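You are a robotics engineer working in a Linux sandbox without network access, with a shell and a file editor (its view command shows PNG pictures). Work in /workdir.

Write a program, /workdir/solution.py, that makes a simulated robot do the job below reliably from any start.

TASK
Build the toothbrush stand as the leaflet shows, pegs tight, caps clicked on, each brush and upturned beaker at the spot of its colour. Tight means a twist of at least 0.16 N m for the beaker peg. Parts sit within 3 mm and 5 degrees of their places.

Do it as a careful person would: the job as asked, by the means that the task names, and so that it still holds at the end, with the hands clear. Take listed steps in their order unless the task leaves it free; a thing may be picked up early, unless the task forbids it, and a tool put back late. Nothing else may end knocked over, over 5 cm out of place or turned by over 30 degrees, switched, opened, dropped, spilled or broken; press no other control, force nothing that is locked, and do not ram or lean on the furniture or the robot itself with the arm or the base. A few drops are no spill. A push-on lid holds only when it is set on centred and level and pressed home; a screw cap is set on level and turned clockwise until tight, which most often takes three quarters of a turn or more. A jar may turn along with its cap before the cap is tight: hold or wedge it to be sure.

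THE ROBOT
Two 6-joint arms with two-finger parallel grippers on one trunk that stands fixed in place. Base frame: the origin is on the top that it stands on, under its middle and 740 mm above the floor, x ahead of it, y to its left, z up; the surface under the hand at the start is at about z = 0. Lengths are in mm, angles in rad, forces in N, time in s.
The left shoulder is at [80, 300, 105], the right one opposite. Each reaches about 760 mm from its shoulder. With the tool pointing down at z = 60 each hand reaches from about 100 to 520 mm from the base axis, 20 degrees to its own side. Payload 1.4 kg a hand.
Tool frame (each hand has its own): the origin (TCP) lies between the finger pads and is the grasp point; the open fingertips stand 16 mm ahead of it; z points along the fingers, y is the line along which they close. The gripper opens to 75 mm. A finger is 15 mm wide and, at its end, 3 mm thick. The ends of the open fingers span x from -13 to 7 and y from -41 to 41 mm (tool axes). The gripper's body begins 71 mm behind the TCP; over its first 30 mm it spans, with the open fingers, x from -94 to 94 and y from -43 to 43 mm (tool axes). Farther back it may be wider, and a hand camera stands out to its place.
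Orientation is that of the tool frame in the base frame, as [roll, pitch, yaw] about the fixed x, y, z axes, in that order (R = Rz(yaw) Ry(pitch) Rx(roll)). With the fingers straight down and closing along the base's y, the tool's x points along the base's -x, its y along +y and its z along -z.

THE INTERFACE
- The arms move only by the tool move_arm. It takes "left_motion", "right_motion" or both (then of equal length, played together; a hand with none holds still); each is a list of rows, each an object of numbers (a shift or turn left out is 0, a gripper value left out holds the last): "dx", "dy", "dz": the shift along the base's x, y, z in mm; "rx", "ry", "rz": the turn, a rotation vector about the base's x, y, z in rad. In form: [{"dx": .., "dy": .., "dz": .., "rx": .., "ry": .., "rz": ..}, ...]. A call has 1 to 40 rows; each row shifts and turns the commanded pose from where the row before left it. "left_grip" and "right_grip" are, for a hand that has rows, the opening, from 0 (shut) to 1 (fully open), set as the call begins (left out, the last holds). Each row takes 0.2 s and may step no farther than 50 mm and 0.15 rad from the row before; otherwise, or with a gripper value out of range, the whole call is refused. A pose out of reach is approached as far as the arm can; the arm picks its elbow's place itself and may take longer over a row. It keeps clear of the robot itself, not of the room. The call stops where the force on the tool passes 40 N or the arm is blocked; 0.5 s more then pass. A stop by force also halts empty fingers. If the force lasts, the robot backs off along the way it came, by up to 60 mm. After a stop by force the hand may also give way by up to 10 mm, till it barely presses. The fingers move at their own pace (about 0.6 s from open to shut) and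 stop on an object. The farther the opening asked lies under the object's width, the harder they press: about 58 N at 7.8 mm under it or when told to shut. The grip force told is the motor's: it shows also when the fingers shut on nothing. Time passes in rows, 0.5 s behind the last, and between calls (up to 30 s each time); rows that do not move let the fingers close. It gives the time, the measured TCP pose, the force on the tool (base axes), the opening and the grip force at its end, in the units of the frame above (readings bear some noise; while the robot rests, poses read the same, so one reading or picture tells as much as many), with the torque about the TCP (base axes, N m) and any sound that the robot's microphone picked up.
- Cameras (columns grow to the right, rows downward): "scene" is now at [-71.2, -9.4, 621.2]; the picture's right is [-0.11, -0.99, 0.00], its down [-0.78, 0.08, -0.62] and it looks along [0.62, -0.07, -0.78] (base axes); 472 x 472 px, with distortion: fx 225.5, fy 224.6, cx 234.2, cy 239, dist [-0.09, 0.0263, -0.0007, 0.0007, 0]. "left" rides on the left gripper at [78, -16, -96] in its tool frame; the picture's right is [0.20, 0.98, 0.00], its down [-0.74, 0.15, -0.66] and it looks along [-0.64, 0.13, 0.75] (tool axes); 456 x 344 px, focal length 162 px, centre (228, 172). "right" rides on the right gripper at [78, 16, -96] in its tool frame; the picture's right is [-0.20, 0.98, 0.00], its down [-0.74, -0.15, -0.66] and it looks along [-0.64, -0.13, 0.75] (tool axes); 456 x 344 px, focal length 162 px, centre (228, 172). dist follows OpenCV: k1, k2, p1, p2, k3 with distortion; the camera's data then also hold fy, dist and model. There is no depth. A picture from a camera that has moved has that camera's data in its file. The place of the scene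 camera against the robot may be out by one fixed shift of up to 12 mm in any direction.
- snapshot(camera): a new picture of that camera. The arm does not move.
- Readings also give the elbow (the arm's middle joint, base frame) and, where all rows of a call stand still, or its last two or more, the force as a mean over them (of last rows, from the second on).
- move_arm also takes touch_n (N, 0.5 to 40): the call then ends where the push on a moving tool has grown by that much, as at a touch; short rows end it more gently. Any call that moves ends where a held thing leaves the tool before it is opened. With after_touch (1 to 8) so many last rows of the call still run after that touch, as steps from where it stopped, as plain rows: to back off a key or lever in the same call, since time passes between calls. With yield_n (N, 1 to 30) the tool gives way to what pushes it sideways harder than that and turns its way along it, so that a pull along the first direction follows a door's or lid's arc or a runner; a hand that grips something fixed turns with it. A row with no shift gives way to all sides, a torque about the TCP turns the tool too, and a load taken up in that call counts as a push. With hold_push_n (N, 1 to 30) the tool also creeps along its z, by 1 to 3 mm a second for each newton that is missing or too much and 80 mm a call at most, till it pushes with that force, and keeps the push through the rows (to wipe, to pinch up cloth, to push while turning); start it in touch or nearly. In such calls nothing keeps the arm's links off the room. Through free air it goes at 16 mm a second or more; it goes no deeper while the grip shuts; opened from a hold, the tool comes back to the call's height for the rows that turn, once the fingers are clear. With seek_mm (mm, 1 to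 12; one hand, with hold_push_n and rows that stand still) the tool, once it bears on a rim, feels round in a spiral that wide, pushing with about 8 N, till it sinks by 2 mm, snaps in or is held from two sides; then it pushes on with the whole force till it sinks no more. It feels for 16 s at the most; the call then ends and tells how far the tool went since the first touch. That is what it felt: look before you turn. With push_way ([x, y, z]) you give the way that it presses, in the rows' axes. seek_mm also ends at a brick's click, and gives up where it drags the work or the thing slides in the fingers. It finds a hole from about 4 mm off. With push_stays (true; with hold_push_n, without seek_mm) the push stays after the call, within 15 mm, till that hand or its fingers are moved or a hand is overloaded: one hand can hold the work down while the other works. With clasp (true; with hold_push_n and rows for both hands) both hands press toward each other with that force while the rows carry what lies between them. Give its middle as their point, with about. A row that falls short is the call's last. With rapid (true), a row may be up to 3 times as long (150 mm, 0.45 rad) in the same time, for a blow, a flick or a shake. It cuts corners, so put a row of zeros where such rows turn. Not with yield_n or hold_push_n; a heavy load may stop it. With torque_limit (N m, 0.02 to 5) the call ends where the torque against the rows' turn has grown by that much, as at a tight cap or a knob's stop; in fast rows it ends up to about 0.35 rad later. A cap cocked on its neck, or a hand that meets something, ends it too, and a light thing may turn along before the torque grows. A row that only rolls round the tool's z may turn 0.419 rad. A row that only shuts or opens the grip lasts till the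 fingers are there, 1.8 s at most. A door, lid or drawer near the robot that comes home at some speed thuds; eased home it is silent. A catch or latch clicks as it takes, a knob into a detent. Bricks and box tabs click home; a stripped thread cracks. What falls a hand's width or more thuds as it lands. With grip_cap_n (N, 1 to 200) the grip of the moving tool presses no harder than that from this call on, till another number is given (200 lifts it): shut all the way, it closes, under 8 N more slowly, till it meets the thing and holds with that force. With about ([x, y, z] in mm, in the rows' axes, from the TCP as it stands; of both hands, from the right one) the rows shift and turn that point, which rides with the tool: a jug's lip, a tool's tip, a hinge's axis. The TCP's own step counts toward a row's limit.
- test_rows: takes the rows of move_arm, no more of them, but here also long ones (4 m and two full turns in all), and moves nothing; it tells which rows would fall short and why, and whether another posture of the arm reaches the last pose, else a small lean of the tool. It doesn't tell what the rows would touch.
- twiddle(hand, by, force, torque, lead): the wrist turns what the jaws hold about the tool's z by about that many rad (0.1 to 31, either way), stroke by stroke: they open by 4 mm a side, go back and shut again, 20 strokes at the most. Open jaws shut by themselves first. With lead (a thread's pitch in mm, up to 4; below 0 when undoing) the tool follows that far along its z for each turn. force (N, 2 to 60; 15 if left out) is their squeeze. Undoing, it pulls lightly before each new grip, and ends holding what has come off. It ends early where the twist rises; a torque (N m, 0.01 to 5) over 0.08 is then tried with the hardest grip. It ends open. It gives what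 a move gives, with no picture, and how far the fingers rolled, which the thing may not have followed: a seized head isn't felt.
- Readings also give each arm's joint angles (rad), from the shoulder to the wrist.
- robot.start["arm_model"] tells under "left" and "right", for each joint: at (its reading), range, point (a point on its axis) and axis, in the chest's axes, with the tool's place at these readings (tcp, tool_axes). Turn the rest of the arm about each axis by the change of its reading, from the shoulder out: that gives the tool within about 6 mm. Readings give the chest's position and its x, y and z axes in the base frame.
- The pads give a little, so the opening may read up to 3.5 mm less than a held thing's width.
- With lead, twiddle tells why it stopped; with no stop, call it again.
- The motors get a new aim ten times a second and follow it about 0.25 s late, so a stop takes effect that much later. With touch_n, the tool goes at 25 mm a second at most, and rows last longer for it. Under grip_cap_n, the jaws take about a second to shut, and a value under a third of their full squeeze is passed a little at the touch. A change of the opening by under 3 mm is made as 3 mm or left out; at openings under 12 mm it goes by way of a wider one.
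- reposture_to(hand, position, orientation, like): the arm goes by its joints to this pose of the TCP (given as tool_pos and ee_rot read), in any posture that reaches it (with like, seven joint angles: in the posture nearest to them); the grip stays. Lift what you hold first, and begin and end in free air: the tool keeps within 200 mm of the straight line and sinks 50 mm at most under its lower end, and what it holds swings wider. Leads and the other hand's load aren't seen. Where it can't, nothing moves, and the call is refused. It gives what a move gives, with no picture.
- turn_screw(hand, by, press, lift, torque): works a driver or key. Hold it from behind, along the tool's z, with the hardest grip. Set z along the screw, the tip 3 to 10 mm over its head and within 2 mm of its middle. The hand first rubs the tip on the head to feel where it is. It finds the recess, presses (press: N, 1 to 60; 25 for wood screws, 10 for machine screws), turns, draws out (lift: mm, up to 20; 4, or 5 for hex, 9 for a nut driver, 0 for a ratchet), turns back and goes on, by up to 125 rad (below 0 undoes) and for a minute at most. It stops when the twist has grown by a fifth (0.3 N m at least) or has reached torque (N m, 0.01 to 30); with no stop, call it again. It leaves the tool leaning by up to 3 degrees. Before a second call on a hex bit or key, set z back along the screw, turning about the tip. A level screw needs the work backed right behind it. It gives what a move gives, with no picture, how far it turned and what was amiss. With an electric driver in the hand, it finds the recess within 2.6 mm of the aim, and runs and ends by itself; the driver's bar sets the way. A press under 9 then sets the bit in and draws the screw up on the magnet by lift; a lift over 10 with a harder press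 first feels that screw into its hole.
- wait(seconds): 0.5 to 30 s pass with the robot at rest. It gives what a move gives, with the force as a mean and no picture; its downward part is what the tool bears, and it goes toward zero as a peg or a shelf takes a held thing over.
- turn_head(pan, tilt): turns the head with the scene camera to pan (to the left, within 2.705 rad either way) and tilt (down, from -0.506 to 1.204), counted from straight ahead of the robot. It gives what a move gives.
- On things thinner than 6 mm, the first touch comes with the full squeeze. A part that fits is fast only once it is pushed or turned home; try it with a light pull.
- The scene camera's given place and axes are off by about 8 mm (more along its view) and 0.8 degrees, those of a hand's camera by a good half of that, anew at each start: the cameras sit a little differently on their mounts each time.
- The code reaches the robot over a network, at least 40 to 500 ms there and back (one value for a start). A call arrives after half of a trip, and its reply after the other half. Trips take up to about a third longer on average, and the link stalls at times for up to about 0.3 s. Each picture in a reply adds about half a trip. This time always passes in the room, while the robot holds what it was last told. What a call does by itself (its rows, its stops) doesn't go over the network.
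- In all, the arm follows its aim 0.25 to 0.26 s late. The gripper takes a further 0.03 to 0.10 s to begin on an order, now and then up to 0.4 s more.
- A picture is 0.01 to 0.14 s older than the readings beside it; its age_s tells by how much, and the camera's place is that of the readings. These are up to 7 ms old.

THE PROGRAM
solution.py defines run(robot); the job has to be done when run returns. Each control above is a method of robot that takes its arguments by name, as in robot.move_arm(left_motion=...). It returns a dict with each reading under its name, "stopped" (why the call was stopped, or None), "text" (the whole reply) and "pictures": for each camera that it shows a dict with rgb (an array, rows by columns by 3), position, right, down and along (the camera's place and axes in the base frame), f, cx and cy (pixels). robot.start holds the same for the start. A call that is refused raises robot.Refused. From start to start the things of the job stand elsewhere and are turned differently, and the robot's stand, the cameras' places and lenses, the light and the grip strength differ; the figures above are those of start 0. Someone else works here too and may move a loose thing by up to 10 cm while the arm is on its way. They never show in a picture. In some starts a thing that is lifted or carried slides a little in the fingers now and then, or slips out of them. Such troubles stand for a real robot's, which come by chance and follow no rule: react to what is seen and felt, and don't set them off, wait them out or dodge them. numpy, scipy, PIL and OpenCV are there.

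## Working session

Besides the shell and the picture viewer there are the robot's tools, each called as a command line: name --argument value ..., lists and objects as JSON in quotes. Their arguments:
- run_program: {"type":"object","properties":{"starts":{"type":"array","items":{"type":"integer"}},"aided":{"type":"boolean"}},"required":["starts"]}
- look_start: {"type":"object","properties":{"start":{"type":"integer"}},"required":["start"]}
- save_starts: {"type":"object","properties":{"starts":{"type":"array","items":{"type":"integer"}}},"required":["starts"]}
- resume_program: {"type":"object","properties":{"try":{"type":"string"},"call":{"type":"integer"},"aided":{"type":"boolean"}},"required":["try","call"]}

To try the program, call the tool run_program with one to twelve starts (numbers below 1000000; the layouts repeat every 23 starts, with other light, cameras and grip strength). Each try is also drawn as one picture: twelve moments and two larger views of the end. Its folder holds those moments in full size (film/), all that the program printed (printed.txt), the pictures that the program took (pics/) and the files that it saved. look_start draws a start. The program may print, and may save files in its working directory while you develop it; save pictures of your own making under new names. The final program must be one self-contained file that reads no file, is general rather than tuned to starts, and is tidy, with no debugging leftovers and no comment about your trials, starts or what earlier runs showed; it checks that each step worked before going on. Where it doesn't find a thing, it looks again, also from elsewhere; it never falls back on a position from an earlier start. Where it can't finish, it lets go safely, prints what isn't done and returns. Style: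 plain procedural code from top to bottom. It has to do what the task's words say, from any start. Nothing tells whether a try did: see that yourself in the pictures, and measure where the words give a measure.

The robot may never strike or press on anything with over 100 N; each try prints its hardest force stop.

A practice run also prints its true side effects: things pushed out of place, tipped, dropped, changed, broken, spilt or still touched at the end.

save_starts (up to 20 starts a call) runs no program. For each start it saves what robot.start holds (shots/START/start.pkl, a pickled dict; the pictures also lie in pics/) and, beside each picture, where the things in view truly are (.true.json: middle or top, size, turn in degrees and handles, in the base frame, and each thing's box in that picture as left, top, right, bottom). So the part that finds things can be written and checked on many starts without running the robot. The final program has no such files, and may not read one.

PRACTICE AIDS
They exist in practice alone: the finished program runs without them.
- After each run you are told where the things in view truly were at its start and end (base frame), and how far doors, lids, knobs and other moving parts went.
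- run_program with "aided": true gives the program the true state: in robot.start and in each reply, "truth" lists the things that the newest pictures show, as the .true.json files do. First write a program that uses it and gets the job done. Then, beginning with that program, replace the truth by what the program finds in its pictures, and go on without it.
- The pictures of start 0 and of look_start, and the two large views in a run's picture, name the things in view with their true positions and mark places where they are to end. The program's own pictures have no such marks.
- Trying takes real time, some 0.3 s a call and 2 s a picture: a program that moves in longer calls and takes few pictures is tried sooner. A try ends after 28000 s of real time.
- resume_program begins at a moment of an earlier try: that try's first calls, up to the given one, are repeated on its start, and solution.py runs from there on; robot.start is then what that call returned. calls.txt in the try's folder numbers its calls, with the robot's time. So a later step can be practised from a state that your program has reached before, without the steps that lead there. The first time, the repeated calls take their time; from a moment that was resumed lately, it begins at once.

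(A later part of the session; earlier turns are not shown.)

View /workdir/v/a.png

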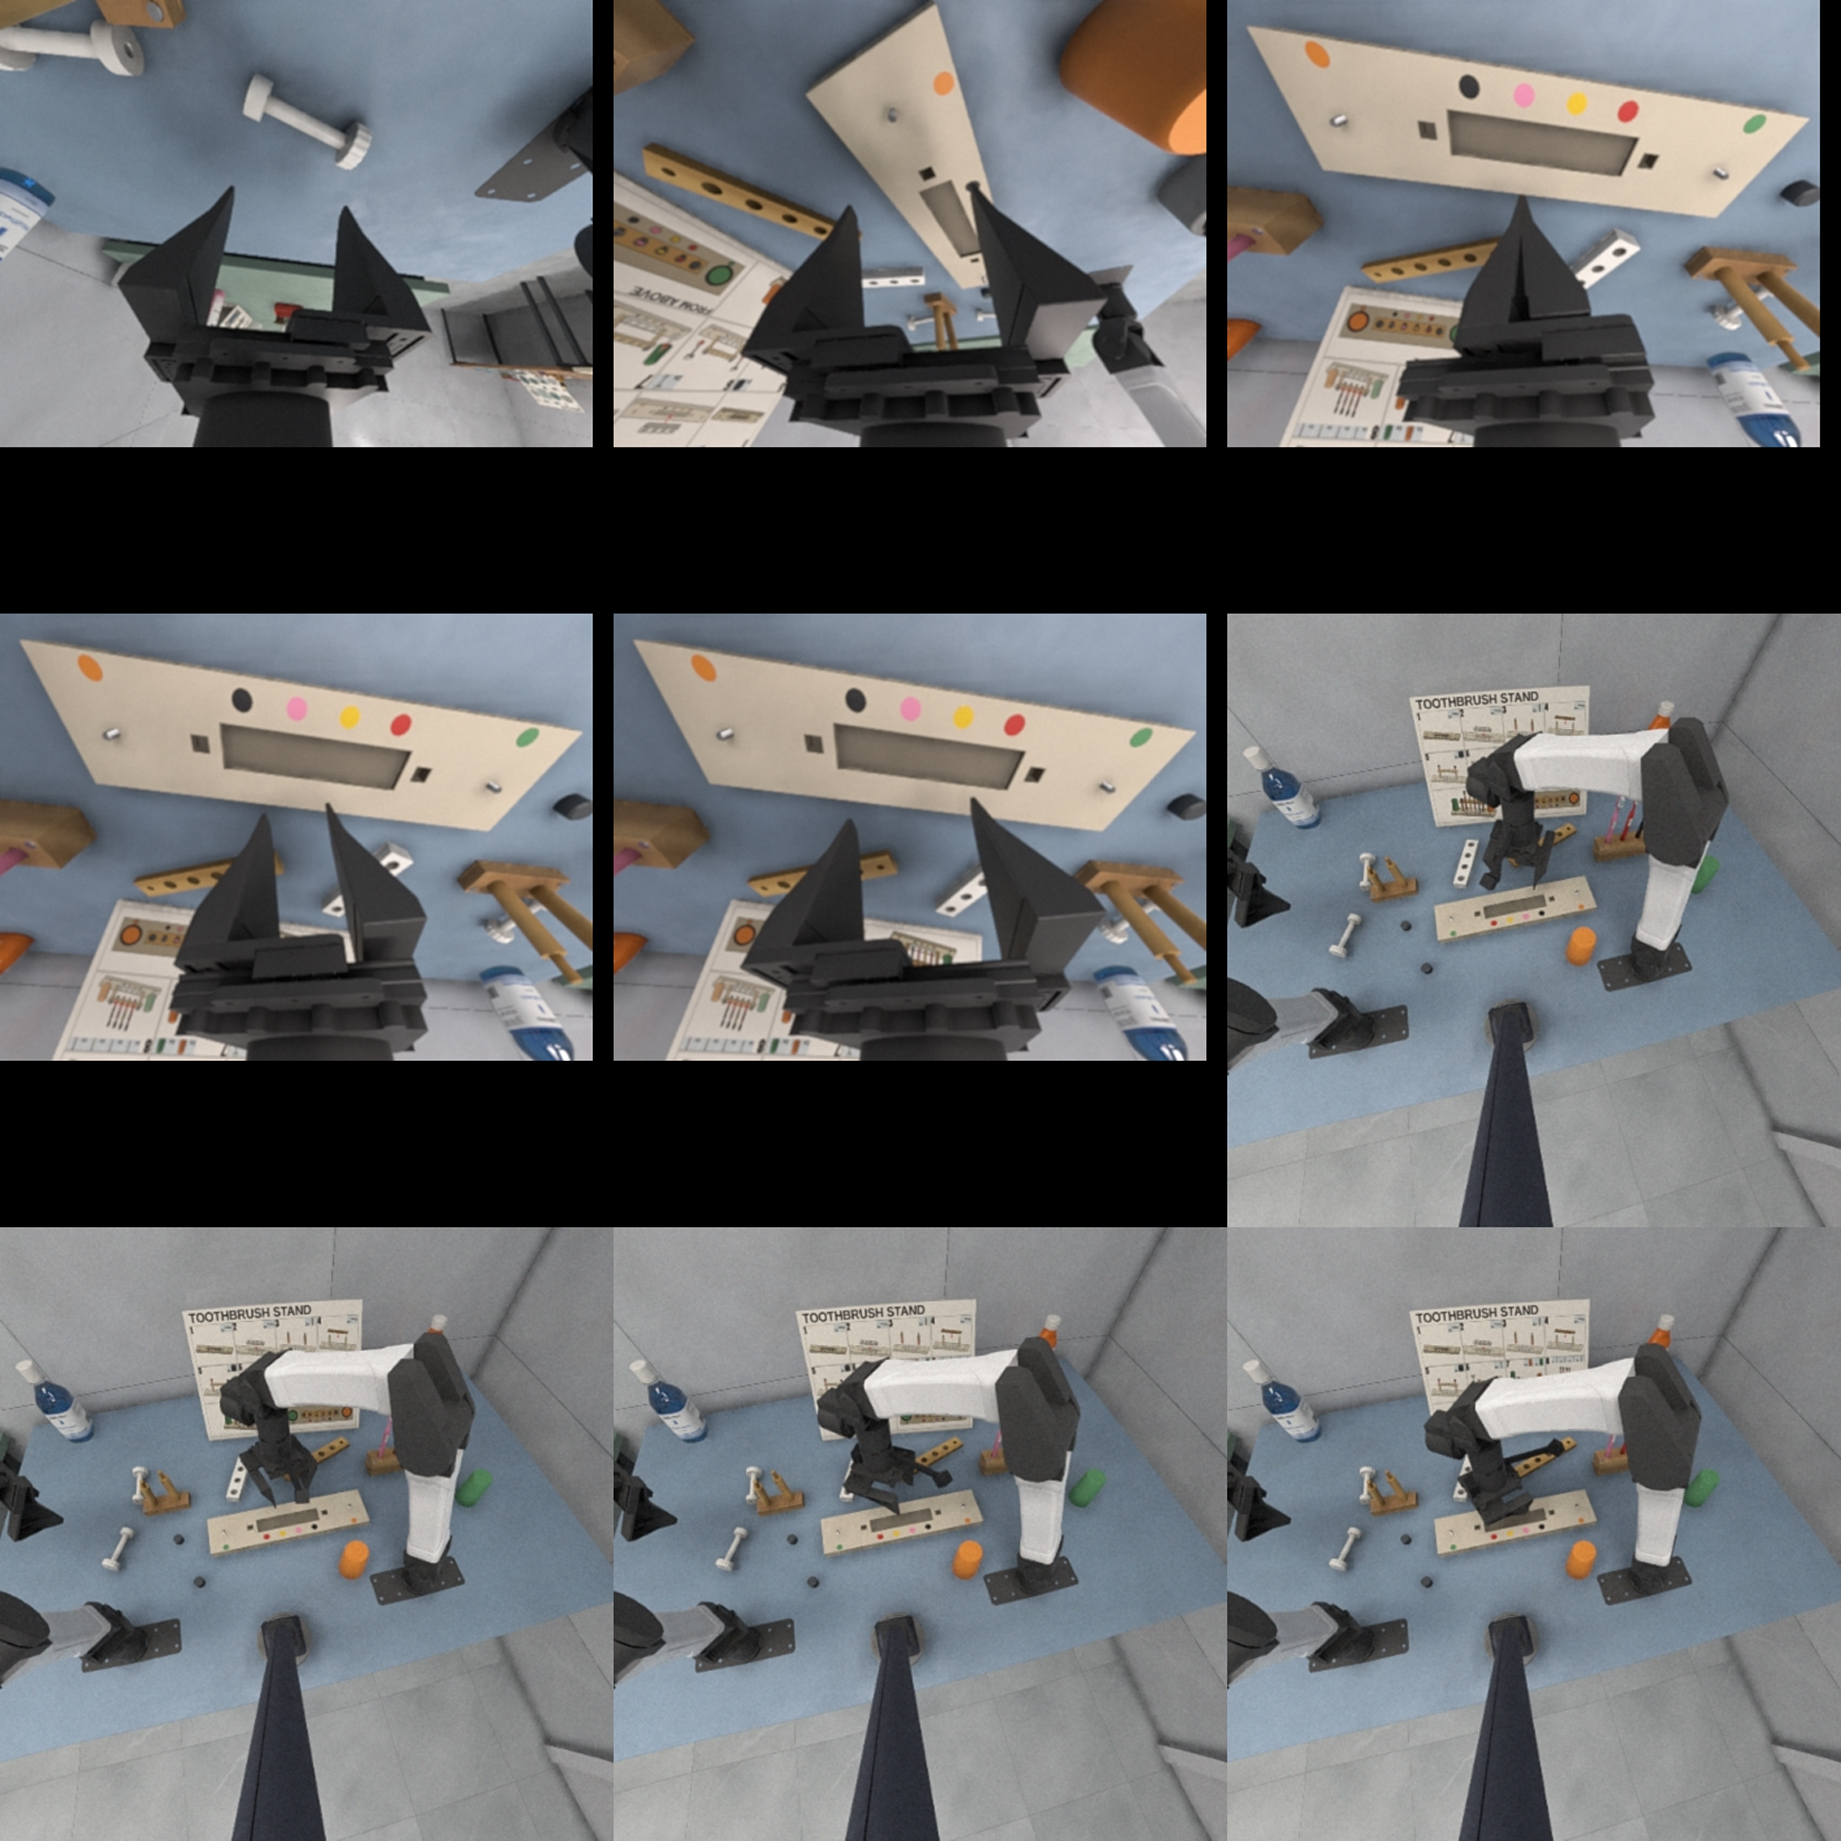

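```bash
cd /workdir/src; python3 - <<'E'
s=open('a_geometry.py').read()
s=s.replace('''def loft(low, high, paint, mark=False):
    """The convex solid between two polygons. A mark is a hole or spot drawn on a face."""''','''def loft(low, high, role="body"):
    """The convex solid between two polygons.

    A "body" has its thing's colour, a "mark" is a hole or spot on a face, and a "blind" solid is only in the way.
    """''').replace("paint=paint, mark=mark,","role=role,")
s=s[:s.index('def box(')]+'''def box(x, y, low, high, length, width, role="body"):
    ring = np.array([(-1, -1), (1, -1), (1, 1), (-1, 1)]) * [length / 2, width / 2] + [x, y]
    return loft(np.c_[ring, [low] * 4], np.c_[ring, [high] * 4], role)


def cone(x, y, low, high, lower_width, upper_width, role="body"):
    angles = np.arange(24) * PI / 12
    ring = np.c_[np.cos(angles), np.sin(angles)] * 0.503
    return loft(np.c_[ring * lower_width + [x, y], [low] * 24], np.c_[ring * upper_width + [x, y], [high] * 24], role)


def disc(x, y, z, width):
    return cone(x, y, z - 0.02, z + 0.02, width, width, "mark")


def patch(x, y, z, length, width):
    return box(x, y, z - 0.02, z + 0.02, length, width, "mark")
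'''
open('a_geometry.py','w').write(s)
E
cat > c_arm.py <<'E'


# ---------------------------------------------------------------- the arms

UPPER_ARM, FOREARM, CRANK, WRIST = 264.1, 252.3, 0.2407, 72.9
LINKS = [shift(), shift(x=20), shift(z=UPPER_ARM), shift(-FOREARM * np.sin(CRANK), 0, FOREARM * np.cos(CRANK)),
         shift(z=WRIST), shift()]
AXES = [Z, Y, Y, Y, X, Z]
FLANGE_TO_TCP = shift(44, 0, 167.7)
LOWEST = np.array([-2.5, -1.45, 0.35, -1.48, -1.35, -2.0])
HIGHEST = np.array([2.5, 1.95, 2.85, 1.49, 1.35, 2.0])
FRICTION = np.array([0.006, 0.015, 0.017, 0.020, 0.019, 0.027])
BACKLASH = np.array([0.0026, 0.0008, 0.0004, 0.001, 0.002, 0.0028])
WANDER = np.array([0.001, 0.001, 0.0012, 0.002, 0.002, 0.002])
FULL_GAP = 75.0

# Balls (x, y, z, radius) that cover the robot: per link in its frame, the hand in the tool's, a finger from its pad.
LINK_BALLS = [(1, 0, 0, z, 40) for z in (50, 95, 140, 185)] + [(1, 0, 0, 225, 50), (2, 0, 0, 0, 52), (2, -45, 0, 25, 48)] \
    + [(2, -60, 0, z, 36) for z in (70, 110, 150, 190)] + [(3, 0, 0, 0, 44), (3, -25, 0, 40, 40), (3, -35, 0, 73, 38)]
HAND_BALLS = [(-44, 0, z, 34) for z in (-168, -140, -115)] + [(x, y, -92, 29) for x in (-66, -22) for y in (-15, 15)] \
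    + [(x, y, -75, 14) for x in (-82, -55, -28, -2) for y in (-31, 0, 31)]
CAMERA_BALLS = [(81, 16, -100, 21), (55, 11, -112, 14), (30, 6, -122, 14), (5, 3, -125, 14)]
FINGER_BALLS = [(4, 1.5, 13, 3), (3, 2, 6, 4), (-3, 2, 5, 3.5), (2, 3, -3, 5), (-10, 2, -3, 4), (0, 4, -14, 7),
                (-18, 3, -12, 5), (-2, 7, -28, 10), (-28, 4, -22, 6), (-17, 6, -28, 9), (-3, 10, -45, 13),
                (-25, 8, -45, 13), (-42, 5, -37, 8), (-50, 8, -52, 12), (-3, 13, -58, 11)]
# Cuts through a finger: z, its camera side, its back edge, its thickness.
FINGER_CUTS = [(15, 6, 4, 1.5), (0, 7, -10, 4.5), (-15, 7, -25, 8), (-35, 7, -45, 15), (-62, 7, -70, 24)]


def chain(base, joints):
    """The frames of the six links and of the tool."""
    frames, pose = [], base
    for k in range(6):
        pose = pose @ LINKS[k] @ turn(AXES[k], joints[..., k])
        frames.append(pose)
    return frames + [pose @ FLANGE_TO_TCP]


def solve(base, tool):
    """The joint angles for tool poses, NaN where they are out of reach."""
    flange = inv(base) @ tool @ inv(FLANGE_TO_TCP)
    x, y, z = np.moveaxis(flange[..., :3, 3], -1, 0)
    swing = np.arctan2(y, x)
    hand = turn(Z, -swing) @ flange
    pitch = (np.arctan2(hand[..., 0, 2], hand[..., 2, 2]) + 1) % (2 * PI) - 1
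    out, up = np.hypot(x, y) - 20 - WRIST * np.sin(pitch), z - WRIST * np.cos(pitch)
    cosine = (out ** 2 + up ** 2 - UPPER_ARM ** 2 - FOREARM ** 2) / (2 * UPPER_ARM * FOREARM)
    bend = np.arccos(np.where(np.abs(cosine) <= 1, cosine, np.nan))
    shoulder = np.arctan2(out, up) - np.arctan2(FOREARM * np.sin(bend), UPPER_ARM + FOREARM * cosine)
    return np.stack([swing, shoulder, bend + CRANK, pitch - shoulder - bend - CRANK,
                     -np.arcsin(np.clip(hand[..., 1, 2], -1, 1)), np.arctan2(hand[..., 1, 0], hand[..., 1, 1])], -1)


def weights(joints):
    """The torque of gravity on each joint, in N m."""
    pitch = joints[..., 1:4].sum(-1)
    wrist = (0.79 + 0.47 * np.cos(joints[..., 4])) * np.sin(pitch)
    elbow = wrist + 4.8 * np.sin(joints[..., 1] + joints[..., 2] - CRANK)
    side = 0.47 * np.sin(joints[..., 4]) * np.cos(pitch)
    return np.stack([0 * side, elbow + 7.8 * np.sin(joints[..., 1]), elbow, wrist, side, 0 * side], -1)


def joint_errors(arm, joints):
    offset, sag, wander = arm.errors.reshape(3, 6)
    return offset + sag * weights(joints) + wander


def true_frames(arm, joints):
    return chain(arm.base.pose, joints + joint_errors(arm, joints))


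def tool_now(arm):
    return true_frames(arm, arm.joints + arm.play)[6]


def joints_for(arm, tool):
    """What the joints read when the tool truly has these poses; NaN beyond their limits."""
    joints = solve(arm.base.pose, tool)
    joints = joints - joint_errors(arm, joints - arm.errors[:6])
    return np.where(((joints > LOWEST) & (joints < HIGHEST)).all(-1, keepdims=True), joints, np.nan)


def hand_balls(arm, gap):
    finger = np.array(FINGER_BALLS) + [0, gap / 2, 0, 0]
    return np.r_[HAND_BALLS, np.array(CAMERA_BALLS) * [1, arm.sign, 1, 1], finger, finger * [1, -1, 1, 1]]


def robot_balls(arm, joints, on_tool):
    """Centres and radii of the balls on the links, followed by those on the tool."""
    frames, links = true_frames(arm, joints), np.array(LINK_BALLS, float)
    centres = [carry(frames[k], links[links[:, 0] == k, 1:4]) for k in (1, 2, 3)] + [carry(frames[6], on_tool[:, :3])]
    return np.concatenate(centres, -2), np.r_[links[:, 4], on_tool[:, 3]]


def hand_solids(gap):
    solids = [box(-42, 0, -101, -62, 104, 96, "blind"), cone(-44, 0, -170, -101, 62, 62, "blind")]
    for side in (-1, 1):
        cuts = [[(front, side * gap / 2, z), (front, side * (gap / 2 + thickness), z), (back, side * gap / 2, z)]
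                for z, front, back, thickness in FINGER_CUTS]
        solids += [loft(cuts[k], cuts[k + 1], "body" if k < 3 else "blind") for k in range(4)]
    return solids
E
cat > d_filter.py <<'E'


# ---------------------------------------------------------------- what is known, and how well

world = Bag(robot=None, arms=[], things=[], frames=[], covariance=np.zeros((0, 0)), scene=None, fixed=[], views=[])


def add_unknowns(deviations):
    first = len(world.covariance)
    world.covariance = np.pad(world.covariance, (0, len(deviations)))
    slot = slice(first, None if not deviations else first + len(deviations))
    world.covariance[slot, slot] = np.diag(np.square(deviations))
    return slot


def add_frame(pose, deviations, **more):
    frame = Bag(pose=pose, slot=add_unknowns(deviations), **more)
    world.frames.append(frame)
    return frame


def believe(frame, pose, root):
    """Starts a frame afresh at a pose; root is the square root of its covariance in its own axes."""
    frame.pose = pose
    world.covariance[frame.slot], world.covariance[:, frame.slot] = 0, 0
    world.covariance[frame.slot, frame.slot] = root @ root.T


def doubt_of(pose, sideways, upward, tilt, yaw, about=(0, 0, 0)):
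    """The root of a covariance that is given in the parent's axes, about a point of the thing."""
    pivot = shift(*carry(pose, about))
    return adjoint(inv(pose) @ pivot) * [sideways, sideways, upward, tilt, tilt, yaw]


def loosen(frame, root):
    world.covariance[frame.slot, frame.slot] += root @ root.T


def let_wander(arm, travel):
    """The part of the joints' error that no model explains fades as they travel."""
    slot, kept = slice(arm.slot.start + 12, arm.slot.stop), 0.95 * np.exp(-2 * travel)
    arm.errors = arm.errors * np.repeat([1, 1, kept], 6)
    world.covariance[slot] *= kept
    world.covariance[:, slot] *= kept
    world.covariance[slot, slot] += np.diag(WANDER ** 2 * (1 - kept ** 2))


def attach(pose, slopes, frame):
    """Goes on from a pose to a frame fixed to it. The slopes tell how each unknown twists the result."""
    pose, slopes = pose @ frame.pose, slopes.copy()
    if frame.slot:
        slopes[:, frame.slot] += adjoint(pose)
    return pose, slopes


def tool_with_slopes(arm, joints):
    _, slopes = attach(np.eye(4), np.zeros((6, len(world.covariance))), arm.base)
    frames = true_frames(arm, joints)
    screws = np.stack([adjoint(frames[k])[:, 3 + AXES[k]] for k in range(6)], 1)
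    slopes[:, arm.slot] = np.c_[screws, screws * weights(joints), screws]
    return frames[6], slopes


def eye_of(view):
    if view.arm:
        return attach(*tool_with_slopes(view.arm, view.joints[view.arm.side]), view.arm.mount)
    return attach(view.given, np.zeros((6, len(world.covariance))), world.scene)


def place_of(thing, view):
    if thing.holder:
        return attach(*tool_with_slopes(thing.holder, view.joints[thing.holder.side]), thing)
    return attach(np.eye(4), np.zeros((6, len(world.covariance))), thing)


def expected(thing, view):
    """The thing's pose before the camera, and how each unknown twists it in its own axes."""
    (eye, eye_slopes), (place, slopes) = eye_of(view), place_of(thing, view)
    return inv(eye) @ place, adjoint(inv(place)) @ (slopes - eye_slopes)


def absorb(measure):
    """An iterated Kalman update. measure() gives the misfit and its slopes, both scaled by the noise."""
    frames = [frame for frame in world.frames if frame.pose is not None]
    poses, errors = np.array([frame.pose for frame in frames]), [arm.errors for arm in world.arms]
    step = np.zeros(len(world.covariance))
    for _ in range(3):
        misfit, slopes = measure()
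        cross = world.covariance @ slopes.T
        gain = cross @ inv(slopes @ cross + np.eye(len(misfit)))
        step = gain @ (slopes @ step - misfit)
        for frame, pose in zip(frames, poses @ twist([step[frame.slot] for frame in frames])):
            frame.pose = pose
        for arm, before in zip(world.arms, errors):
            arm.errors = before + step[arm.slot]
    world.covariance -= gain @ cross.T
    world.covariance = (world.covariance + world.covariance.T) / 2


def absorb_sighting(thing, view, sighting):
    def measure():
        pose, slopes = expected(thing, view)
        return sighting.weight @ untwist(inv(sighting.pose) @ pose), sighting.weight @ slopes
    absorb(measure)
E
cat > e_vision.py <<'E'


# ---------------------------------------------------------------- pictures

def view_of(camera, picture):
    """A picture with its lens, its colours against those of the table, and the robot as it then stood."""
    arm = next((arm for arm in world.arms if arm.side == camera), None)
    rgb = np.asarray(picture["rgb"], np.float32)
    view = Bag(arm=arm, given=given_pose(picture), rgb=rgb, light=(rgb / 255) ** 2.2, maps={},
               focal=np.array([picture["f"], picture.get("fy", picture["f"])]),
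               middle=np.array([picture["cx"], picture["cy"]]) - 0.5, lens=np.array(picture.get("dist", [0.0] * 5)))
    if arm:
        note_joints(arm, solve(arm.shoulder, view.given @ inv(arm.given_mount)))
    view.joints = {arm.side: arm.joints + arm.play for arm in world.arms}
    view.hands = {arm.side: Bag(name="hand", paint="dark", solids=hand_solids(arm.gap), gap=arm.gap, holder=arm,
                                pose=np.eye(4), slot=None) for arm in world.arms}
    logs = np.log(rgb + 4)
    colours = np.dstack([logs[..., 0] - logs[..., 2], logs[..., 1] - (logs[..., 0] + logs[..., 2]) / 2, logs.mean(2)])
    lit = colours[:150 if arm else None:2, ::2].reshape(-1, 3)
    lit = lit[lit[:, 2] > np.median(lit[:, 2]) - 0.6]
    bluest = lit[:, 0] < np.percentile(lit[:, 0], 8) + 0.08
    table, before = np.median(lit[bluest], 0), world.table_colours.get(camera)
    if before is not None and table[0] > before[0] + 0.06:
        table = before
    world.table_colours[camera] = table
    view.colours = colours - table
    return view


def given_pose(picture):
    axes = Rotation.from_matrix(np.c_[picture["right"], picture["down"], picture["along"]])
    return pose_of(axes.as_matrix(), np.array(picture["position"], float))


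def likeness(view, paint):
    """How much each pixel looks like a paint, from 0 to 1."""
    if paint not in view.maps:
        low, high = np.array(PAINTS[paint], np.float32).T
        outside = np.maximum(np.maximum(low - view.colours, view.colours - high), 0) / np.float32([0.07, 0.04, 0.13])
        view.maps[paint] = np.exp(-0.5 * (outside ** 2).sum(2))
    return view.maps[paint]


def distort(view, flat):
    k1, k2, p1, p2, k3 = view.lens
    if not k1:
        return flat
    square = np.minimum((flat ** 2).sum(-1, keepdims=True), 4)
    return (flat * (1 + square * (k1 + square * (k2 + square * k3)))
            + 2 * flat[..., :1] * flat[..., 1:] * [p1, p2] + (square + 2 * flat ** 2) * [p2, p1])


def pixels_of(view, points):
    return distort(view, points[..., :2] / np.maximum(points[..., 2:], 1)) * view.focal + view.middle


def rays_of(view, pixels):
    flat = wanted = (pixels - view.middle) / view.focal
    for _ in range(6):
        flat = flat + wanted - distort(view, flat)
    return np.concatenate([flat, np.ones_like(flat[..., :1])], -1)


def lookup(image, pixels):
    return cv2.remap(image, pixels.astype(np.float32), None, cv2.INTER_LINEAR, borderMode=cv2.BORDER_REPLICATE)


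def stage(view):
    """All known solids and the balls of the arms, in the camera's frame."""
    to_eye = inv(eye_of(view)[0])
    things = [thing for thing in world.things + world.fixed if thing.pose is not None]
    things += [view.hands[view.arm.side]] if view.arm else []
    tools = {arm.side: true_frames(arm, view.joints[arm.side])[6] for arm in world.arms}
    poses = [to_eye @ (tools[thing.holder.side] @ thing.pose if thing.holder else thing.pose) for thing in things]
    balls = [robot_balls(arm, view.joints[arm.side],
                         np.zeros((0, 4)) if arm is view.arm else hand_balls(arm, view.hands[arm.side].gap))
             for arm in world.arms]
    return Bag(things=list(zip(things, poses)), centres=carry(to_eye, np.concatenate([b[0] for b in balls])),
               radii=np.concatenate([b[1] for b in balls]))


def first_hits(things, rays):
    """For rays from the camera: the depth of the first solid they meet, and the number of its thing."""
    depths, owners, ways = np.full(len(rays), np.inf), np.full(len(rays), -1), unit(rays)
    for number, (thing, pose) in enumerate(things):
        for solid in thing.solids:
            if solid.role == "mark":
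                continue
            centre = carry(pose, solid.centre)
            along = ways @ centre
            near = np.flatnonzero((centre @ centre - along ** 2 < solid.radius ** 2) & (along > -solid.radius))
            if len(near):
                normals = solid.normals @ pose[:3, :3].T
                rates = rays[near] @ normals.T + 1e-12
                reach = (solid.offsets + normals @ pose[:3, 3]) / rates
                entry, leave = np.where(rates < 0, reach, -np.inf).max(1), np.where(rates > 0, reach, np.inf).min(1)
                hit = (entry < leave) & (entry > 0) & (entry < depths[near])
                depths[near[hit]], owners[near[hit]] = entry[hit], number
    return depths, owners


def behind_arms(scenery, points):
    ways = unit(points)
    along = ways @ scenery.centres.T
    crossed = (scenery.centres ** 2).sum(1) - along ** 2 < (scenery.radii + 3) ** 2
    return (crossed & (along > 0) & (along < norm(points, axis=1)[:, None])).any(1)


def solid_edges(view, solid, pose):
    """Points on the outline and the creases of a solid: each with a neighbour along the edge and one on the face."""
    eye = -pose[:3, 3] @ pose[:3, :3]
    front = solid.normals @ eye > solid.offsets
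    one, other = front[solid.edges[:, 2]], front[solid.edges[:, 3]]
    chosen = (one != other) | (one & other & solid.sharp & (solid.role == "body"))
    edges, crease = solid.edges[chosen], (one & other)[chosen]
    if not len(edges):
        return np.zeros((0, 10))
    starts, ends = solid.corners[edges[:, 0]], solid.corners[edges[:, 1]]
    lengths = norm(unit(starts - eye) - unit(ends - eye), axis=1) * view.focal[0] + 1e-9
    count = int(np.clip(lengths.sum() / 2.5, 10, 200))
    stations = (np.arange(count) + 0.5) * lengths.sum() / count
    k = np.searchsorted(np.cumsum(lengths), stations)
    share = ((np.cumsum(lengths)[k] - stations) / lengths[k])[:, None]
    points = starts[k] * share + ends[k] * (1 - share)
    faces = np.where(front[edges[k, 3]], edges[k, 3], edges[k, 2])
    return np.c_[points, points + 0.01 * unit(ends - starts)[k], points + 0.01 * unit(solid.middles[faces] - points),
                 crease[k]]


def visible_edges(view, scenery, thing, pose):
    """The edges of a thing that the camera can see, with normals that point away from its paint."""
    solids = [solid for solid in thing.solids if solid.role != "blind"]
    found = [solid_edges(view, solid, pose) for solid in solids]
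    mark = np.repeat([solid.role == "mark" for solid in solids], [len(rows) for rows in found])
    found = np.concatenate(found)
    crease, seen = found[:, 9] > 0, carry(pose, found[:, :9].reshape(-1, 3, 3))
    pixels, along, inward = np.moveaxis(pixels_of(view, seen), 1, 0)
    normals = unit((along - pixels)[:, ::-1] * [1, -1])
    normals *= (np.sign(((pixels - inward) * normals).sum(1)) * np.where(mark, -1, 1))[:, None]
    seen, size = seen[:, 0], np.array(view.rgb.shape[1::-1])
    k = np.flatnonzero((seen[:, 2] > 15) & (pixels > 3).all(1) & (pixels < size - 4).all(1))
    things = [(thing, pose)] + [entry for entry in scenery.things if entry[0] is not thing]
    beside = [rays_of(view, pixels[k] + side * normals[k]) for side in (2, -2)]
    depths, owners = (hits.reshape(3, -1) for hits in first_hits(things, np.concatenate([seen[k] / seen[k, 2:]] + beside)))
    alike = np.array([other.paint == thing.paint for other, _ in things] + [False])[owners[1]]
    hidden = (depths[0] < seen[k, 2] - 1) | ((depths[1:] < seen[k, 2] - 3) & (owners[1:] > 0)).any(0)
    k = k[~hidden & ~(alike & ~crease[k] & ~mark[k]) & ~behind_arms(scenery, seen[k])]
    return Bag(points=found[k, :3], pixels=pixels[k], normals=normals[k], crease=crease[k], mark=mark[k],
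               share=len(k) / max(len(found), 1))


def edge_slopes(view, edges, pose):
    """How far each edge moves along its normal, in pixels, with each component of a twist of the thing."""
    seen = carry(pose, edges.points)
    across = edges.normals * view.focal / seen[:, 2:]
    pull = np.c_[across, -(across * seen[:, :2]).sum(1) / seen[:, 2]] @ pose[:3, :3]
    return np.c_[pull, np.cross(edges.points, pull)]


def match_edges(view, paint, edges, reach):
    """How far along each normal the picture has an edge with the paint behind it, and whether it has one."""
    steps = np.arange(-reach - 2.5, reach + 2.6, 0.5)
    line = edges.pixels[:, None] + steps[:, None] * edges.normals[:, None]
    sideways = (edges.normals[:, ::-1] * [0.7, -0.7])[:, None]
    light = sum(lookup(view.light, line + k * sideways) for k in (-1, 0, 1)) / 3
    painted = lookup(likeness(view, paint), line)
    change = norm(np.gradient(light, axis=1), axis=2)
    contrast = norm(np.gradient(light ** 0.45, axis=1), axis=2)
    inner = slice(5, -5)
    peaks = (contrast[:, inner] >= contrast[:, 4:-6]) & (contrast[:, inner] >= contrast[:, 6:-4])
    before, after = np.maximum(painted[:, 1:-9], painted[:, 3:-7]), painted[:, 9:-1]
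    scores = peaks * np.minimum(contrast[:, inner], 0.05) * before * np.where(edges.crease[:, None], 1, 1 - 0.7 * after)
    best = (scores * np.exp(-0.5 * (steps[inner] / reach) ** 2)).argmax(1)
    rows = np.arange(len(best))
    window = change[rows[:, None], best[:, None] + np.arange(2, 9)]
    window = np.maximum(window - 0.3 * window.max(1, keepdims=True), 1e-9)
    return steps[best + 5] + window @ np.arange(-1.5, 1.6, 0.5) / window.sum(1), scores[rows, best] > 0.005


def rough_fit(view, scenery, thing, pose, root):
    """Draws poses from what is known and keeps closing in on those that best enclose the thing's paint."""
    mean, spread = np.zeros(6), 1.3 * np.eye(6)
    for _ in range(7):
        edges = visible_edges(view, scenery, thing, pose @ twist(root @ mean))
        k = np.flatnonzero(~edges.crease)
        if len(k) < 8:
            break
        reach = np.sqrt(((edge_slopes(view, edges, pose) @ root @ spread) ** 2).sum(1).mean())
        if reach < 1:
            break
        k, blur = k[::1 + len(k) // 90], np.clip(reach / 2, 1, 5)
        painted = cv2.GaussianBlur(likeness(view, thing.paint), (0, 0), blur)
        draws = mean + RANDOM.normal(size=(300, 6)) @ spread.T
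        pixels = pixels_of(view, carry(pose @ twist(draws @ root.T), edges.points[k]))
        step = (blur + 0.5) * edges.normals[k]
        scores = (lookup(painted, pixels - step) - lookup(painted, pixels + step)).mean(1) - 0.002 * (draws ** 2).sum(1)
        best = draws[np.argsort(-scores)[:30]]
        mean, spread = best.mean(0), np.linalg.cholesky(np.cov(best.T) + 0.1 * spread @ spread.T)
    return mean


def fit(view, scenery, thing, pose, root):
    """Fits a thing's edges to the picture, from a pose before the camera and the root of its covariance."""
    guess = rough_fit(view, scenery, thing, pose, root)
    for reach in (4, 3, 2, 1.5):
        fitted = pose @ twist(root @ guess)
        edges = visible_edges(view, scenery, thing, fitted)
        if (~edges.crease).sum() < 8:
            return None
        offsets, found = match_edges(view, thing.paint, edges, reach)
        slopes = edge_slopes(view, edges, fitted)
        noise, rates, start = max(reach / 5, 0.35) * np.where(edges.crease, 1.5, 1), slopes @ root, guess
        misses = offsets
        for scale in (4, 2, 1, 1):
            trust = found / noise ** 2 / (1 + (misses / noise / scale) ** 2)
            guess = np.linalg.solve(rates.T * trust @ rates + np.eye(6), rates.T * trust @ (offsets + rates @ start))
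            misses = offsets - rates @ (guess - start)
    good = (found & (np.abs(misses) < 0.8))[~edges.crease]
    information = slopes.T * trust @ slopes + 1e-6 * np.eye(6) / MODEL_ERROR ** 2
    alone = np.linalg.solve(information, slopes.T * trust @ offsets)
    weight = np.linalg.cholesky(inv(inv(information) + np.diag(MODEL_ERROR ** 2))).T
    return Bag(pose=fitted, weight=weight, rest=alone, quality=good.mean(), count=good.sum(), share=edges.share,
               surprise=norm(guess), best=pose @ twist(root @ guess), edges=edges, offsets=offsets, found=found)
E
sed -i 's/return sighting.weight @ untwist(inv(sighting.pose) @ pose), sighting.weight @ slopes/return sighting.weight @ (untwist(inv(sighting.pose) @ pose) - sighting.rest), sighting.weight @ slopes/' d_filter.py
sed -i 's/slot = slice(first, None if not deviations else first + len(deviations))/slot = slice(first, first + len(deviations))/; s/fixed=\[\], views=\[\])/fixed=[], views=[],\n            table_colours={})/' d_filter.py
cd /workdir; python3 - <<'E'
import sys; sys.path.insert(0,'dev')
from mont import *
np.set_printoptions(precision=2,suppress=True,linewidth=200)
S=snaps('runs/007_start3/log.pkl')
def col(i):
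    rgb=np.asarray(S[i][3]['pictures'][S[i][1]]['rgb'],np.float32);logs=np.log(rgb+4)
    c=np.dstack([logs[..., 0] - logs[..., 2], logs[..., 1] - (logs[..., 0] + logs[..., 2]) / 2, logs.mean(2)])
    lit=c[:150].reshape(-1,3);lit=lit[lit[:,2]>np.median(lit[:,2])-.6];t=np.median(lit[lit[:,0]<np.percentile(lit[:,0],8)+.08],0)
    return (c-t)[:190].reshape(-1,3),rgb[:190].reshape(-1,3)
C,R=map(np.concatenate,zip(*[col(i) for i in (0,1,4,6,13,14,15,16,18,20,21,22,24,25,27,44)]))
k=np.random.permutation(len(C))[:600000];C,R=C[k],R[k]
A=np.full((900,1600,3),255,np.uint8);B=A.copy()
u=np.clip((C[:,0]+.3)*500,0,1599).astype(int)
A[np.clip(450-C[:,1]*500,0,899).astype(int),u]=R;B[np.clip(250-C[:,2]*300,0,899).astype(int),u]=R
for a in np.arange(0,2.9,.25):
    for I in(A,B): cv2.line(I,(int((a+.3)*500),0),(int((a+.3)*500),900),(0,0,0));cv2.putText(I,'%.2f'%a,(int((a+.3)*500),20),0,.5,(0,0,0))
for b in np.arange(-.8,.9,.2): cv2.line(A,(0,int(450-b*500)),(1600,int(450-b*500)),(0,0,0));cv2.putText(A,'%.1f'%b,(0,int(450-b*500)),0,.5,(0,0,0))
for b in np.arange(-2,.8,.25): cv2.line(B,(0,int(250-b*300)),(1600,int(250-b*300)),(0,0,0));cv2.putText(B,'%.2f'%b,(0,int(250-b*300)),0,.5,(0,0,0))
mont([A,B],1,'v/a.png')
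E
```

```text
(no output)
```

View /workdir/v/a.png

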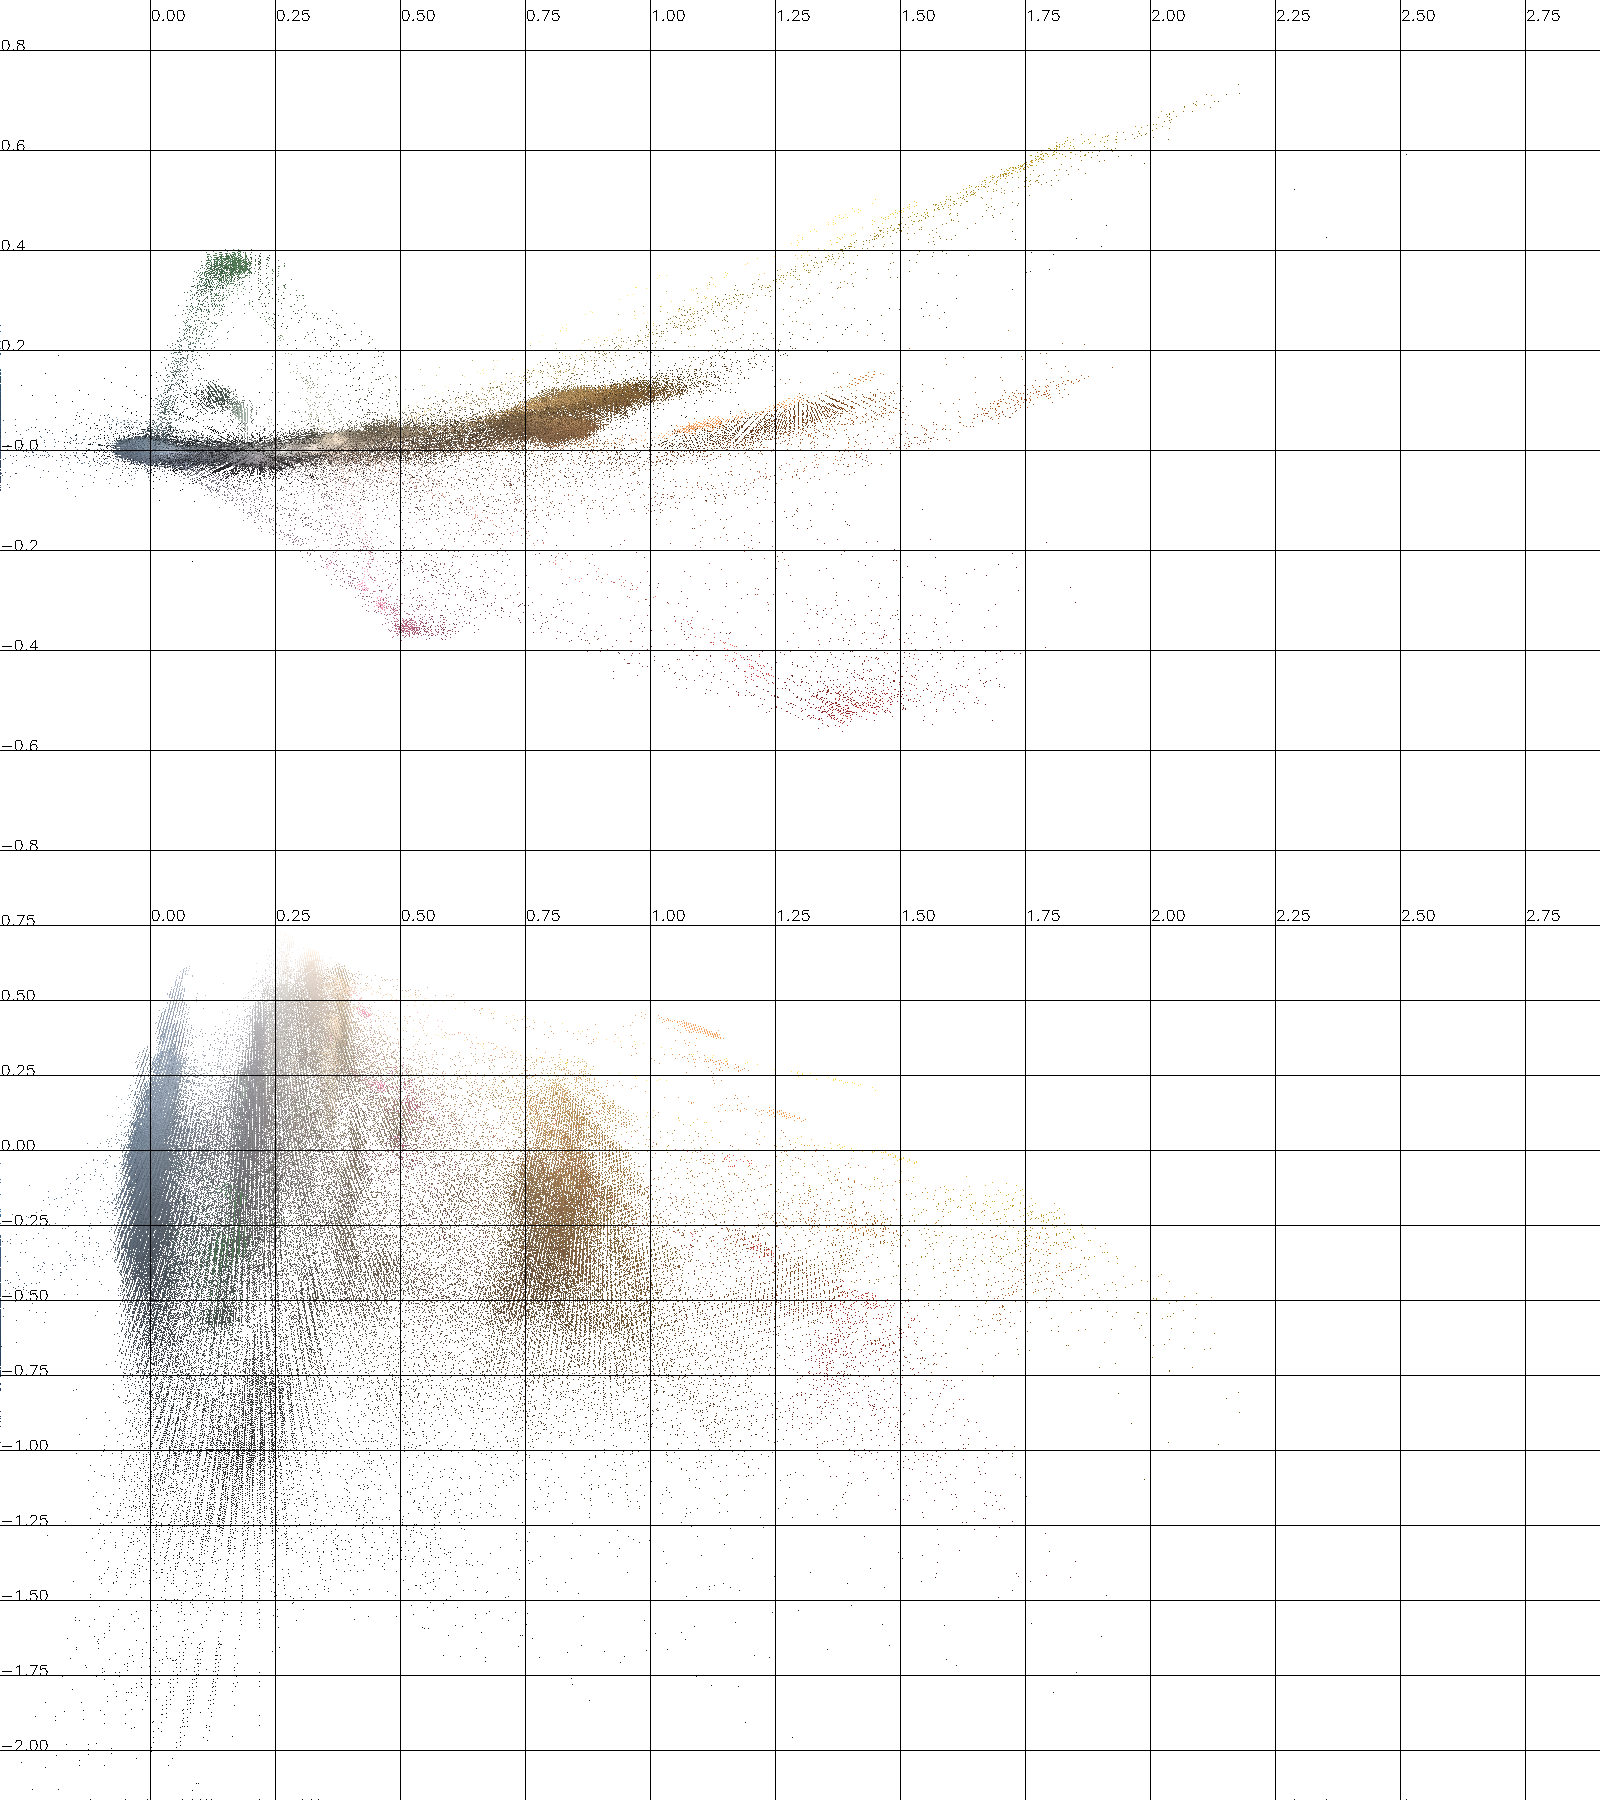

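```bash
cd /workdir; python3 - <<'E'
import sys; sys.path.insert(0,'dev')
from mont import *
from scipy.ndimage import gaussian_filter1d as gf
from scipy.signal import find_peaks
np.set_printoptions(precision=2,suppress=True,linewidth=200)
for s in range(0,24):
  st=pickle.load(open(f'shots/{s}/start.pkl','rb'));o=''
  for cam in('scene','left'):
    rgb=np.asarray(st['pictures'][cam]['rgb'],np.float32);logs=np.log(cv2.blur(rgb,(3,3))+4)
    c=np.dstack([logs[..., 0] - logs[..., 2], logs[..., 1] - (logs[..., 0] + logs[..., 2]) / 2, logs.mean(2)])
    lit=c[:150 if cam!='scene' else None].reshape(-1,3);lit=lit[lit[:,2]>np.median(lit[:,2])-.6];t=np.median(lit[lit[:,0]<np.percentile(lit[:,0],8)+.08],0)
    c=(c-t).reshape(-1,3);c=c[c[:,2]>-.5]
    h=gf(np.histogram(c[:,0],np.arange(-.3,3,.01))[0].astype(float),1.5);p=find_peaks(np.log(h+8),prominence=.35)[0]
    o+=f' {cam} {t} peaks {p*.01-.3}'
  print(s,o)
E
```

```text
0  scene [-0.31  0.01  4.73] peaks [-0.01  0.19  0.32  0.41  0.83  1.52] left [-0.29  0.03  5.06] peaks [-0.01  0.18  0.31  0.83  0.94]
1  scene [-0.22  0.01  4.94] peaks [-0.01  0.19  0.31  0.39  0.77  1.49] left [-0.29  0.04  4.95] peaks [-0.01  0.19  0.85  0.97]
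2  scene [-0.36  0.01  4.59] peaks [-0.01  0.2   0.33  0.41  0.79  1.52] left [-0.37  0.01  4.63] peaks [-0.01  0.2   0.31  0.86]
3  scene [-0.21  0.01  4.88] peaks [-0.01  0.19  0.31  0.77  1.45] left [-0.21  0.    4.86] peaks [-0.01  0.19  0.29  0.84  1.  ]
4  scene [-0.23  0.02  4.81] peaks [-0.01  0.19  0.31  0.39  0.81  1.52] left [-0.17  0.01  4.9 ] peaks [-0.01  0.19  0.29  0.84  0.97]
5  scene [-0.18 -0.01  4.68] peaks [-0.01  0.2   0.32  0.4   0.8   1.52] left [-0.31 -0.    4.54] peaks [-0.01  0.2   0.32  0.86  0.99  1.39]
6  scene [-0.39  0.01  4.73] peaks [-0.01  0.19  0.33  0.77  1.49] left [-0.47  0.02  4.61] peaks [-0.01  0.19  0.33  0.85  0.98]
7  scene [-0.36  0.02  4.78] peaks [-0.01  0.21  0.32  0.79  1.52] left [-0.2   0.02  4.8 ] peaks [-0.01  0.19  0.3   0.46  0.85  0.99  1.35]
8  scene [-0.18  0.02  4.81] peaks [-0.01  0.19  0.38  0.78  1.5 ] left [-0.18  0.04  4.94] peaks [-0.01  0.18  0.29  0.84]
9  scene [-0.35  0.03  4.59] peaks [-0.01  0.2   0.32  0.82  1.01] left [-0.3   0.01  4.82] peaks [-0.01  0.21  0.41  0.89]
10  scene [-0.33  0.01  4.73] peaks [-0.01  0.2   0.32  0.4   0.78  1.5 ] left [-0.27 -0.02  4.91] peaks [-0.01  0.2   0.31  0.85  0.97]
11  scene [-0.28  0.01  4.72] peaks [-0.01  0.2   0.32  0.4   0.8   1.54] left [-0.17  0.02  4.8 ] peaks [-0.01  0.2   0.31  0.85  0.97  1.35]
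12  scene [-0.2   0.02  4.6 ] peaks [-0.01  0.2   0.4   0.81  1.55] left [-0.13 -0.    4.67] peaks [-0.01  0.2   0.3   0.86]
13  scene [-0.17  0.01  4.79] peaks [-0.01  0.19  0.32  0.4   0.84  1.51] left [-0.18  0.01  4.7 ] peaks [-0.01  0.19  0.31  0.48  0.85  1.4 ]
14  scene [-0.36 -0.01  4.77] peaks [-0.01  0.2   0.33  0.78  1.48] left [-0.38 -0.01  4.73] peaks [-0.01  0.2   0.32  0.85  0.98]
15  scene [-0.17  0.02  4.76] peaks [-0.02  0.19  0.3   0.38  0.82  1.11] left [-0.19  0.02  4.75] peaks [0.02 0.18 0.3  0.39 0.85 1.38]
16  scene [-0.19  0.01  4.75] peaks [-0.01  0.2   0.32  0.79  1.51] left [-0.25  0.01  4.84] peaks [-0.01  0.19  0.3   0.46  0.85  0.97  1.33]
17  scene [-0.14  0.03  4.76] peaks [-0.01  0.2   0.31  0.4   0.79  1.52] left [-0.12  0.03  4.74] peaks [-0.01  0.19  0.29  0.47  0.83  1.39]
18  scene [-0.24 -0.01  4.74] peaks [-0.01  0.2   0.32  0.41  0.78  1.51] left [-0.27  0.01  4.61] peaks [-0.01  0.19  0.31  0.47  0.85  1.38]
19  scene [-0.18  0.01  4.77] peaks [-0.01  0.2   0.32  0.79] left [-0.22  0.02  4.88] peaks [-0.01  0.19  0.3   0.46  0.81]
20  scene [-0.23  0.02  4.84] peaks [-0.01  0.19  0.31  0.39  0.77  1.5 ] left [-0.17  0.02  5.01] peaks [-0.01  0.18  0.28  0.84  0.97]
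21  scene [-0.29  0.02  4.75] peaks [-0.01  0.2   0.32  0.4   0.78  1.49] left [-0.2   0.01  4.63] peaks [-0.01  0.2   0.32  0.87  1.01]
22  scene [-0.28  0.01  4.64] peaks [-0.01  0.2   0.32  0.82  1.17  1.33] left [-0.22  0.02  4.86] peaks [-0.01  0.21  0.4   0.81]
23  scene [-0.37  0.01  4.74] peaks [-0.01  0.19  0.32  0.41  0.78  1.51] left [-0.33  0.01  4.85] peaks [-0.01  0.19  0.32  0.84  0.95  1.34]
```

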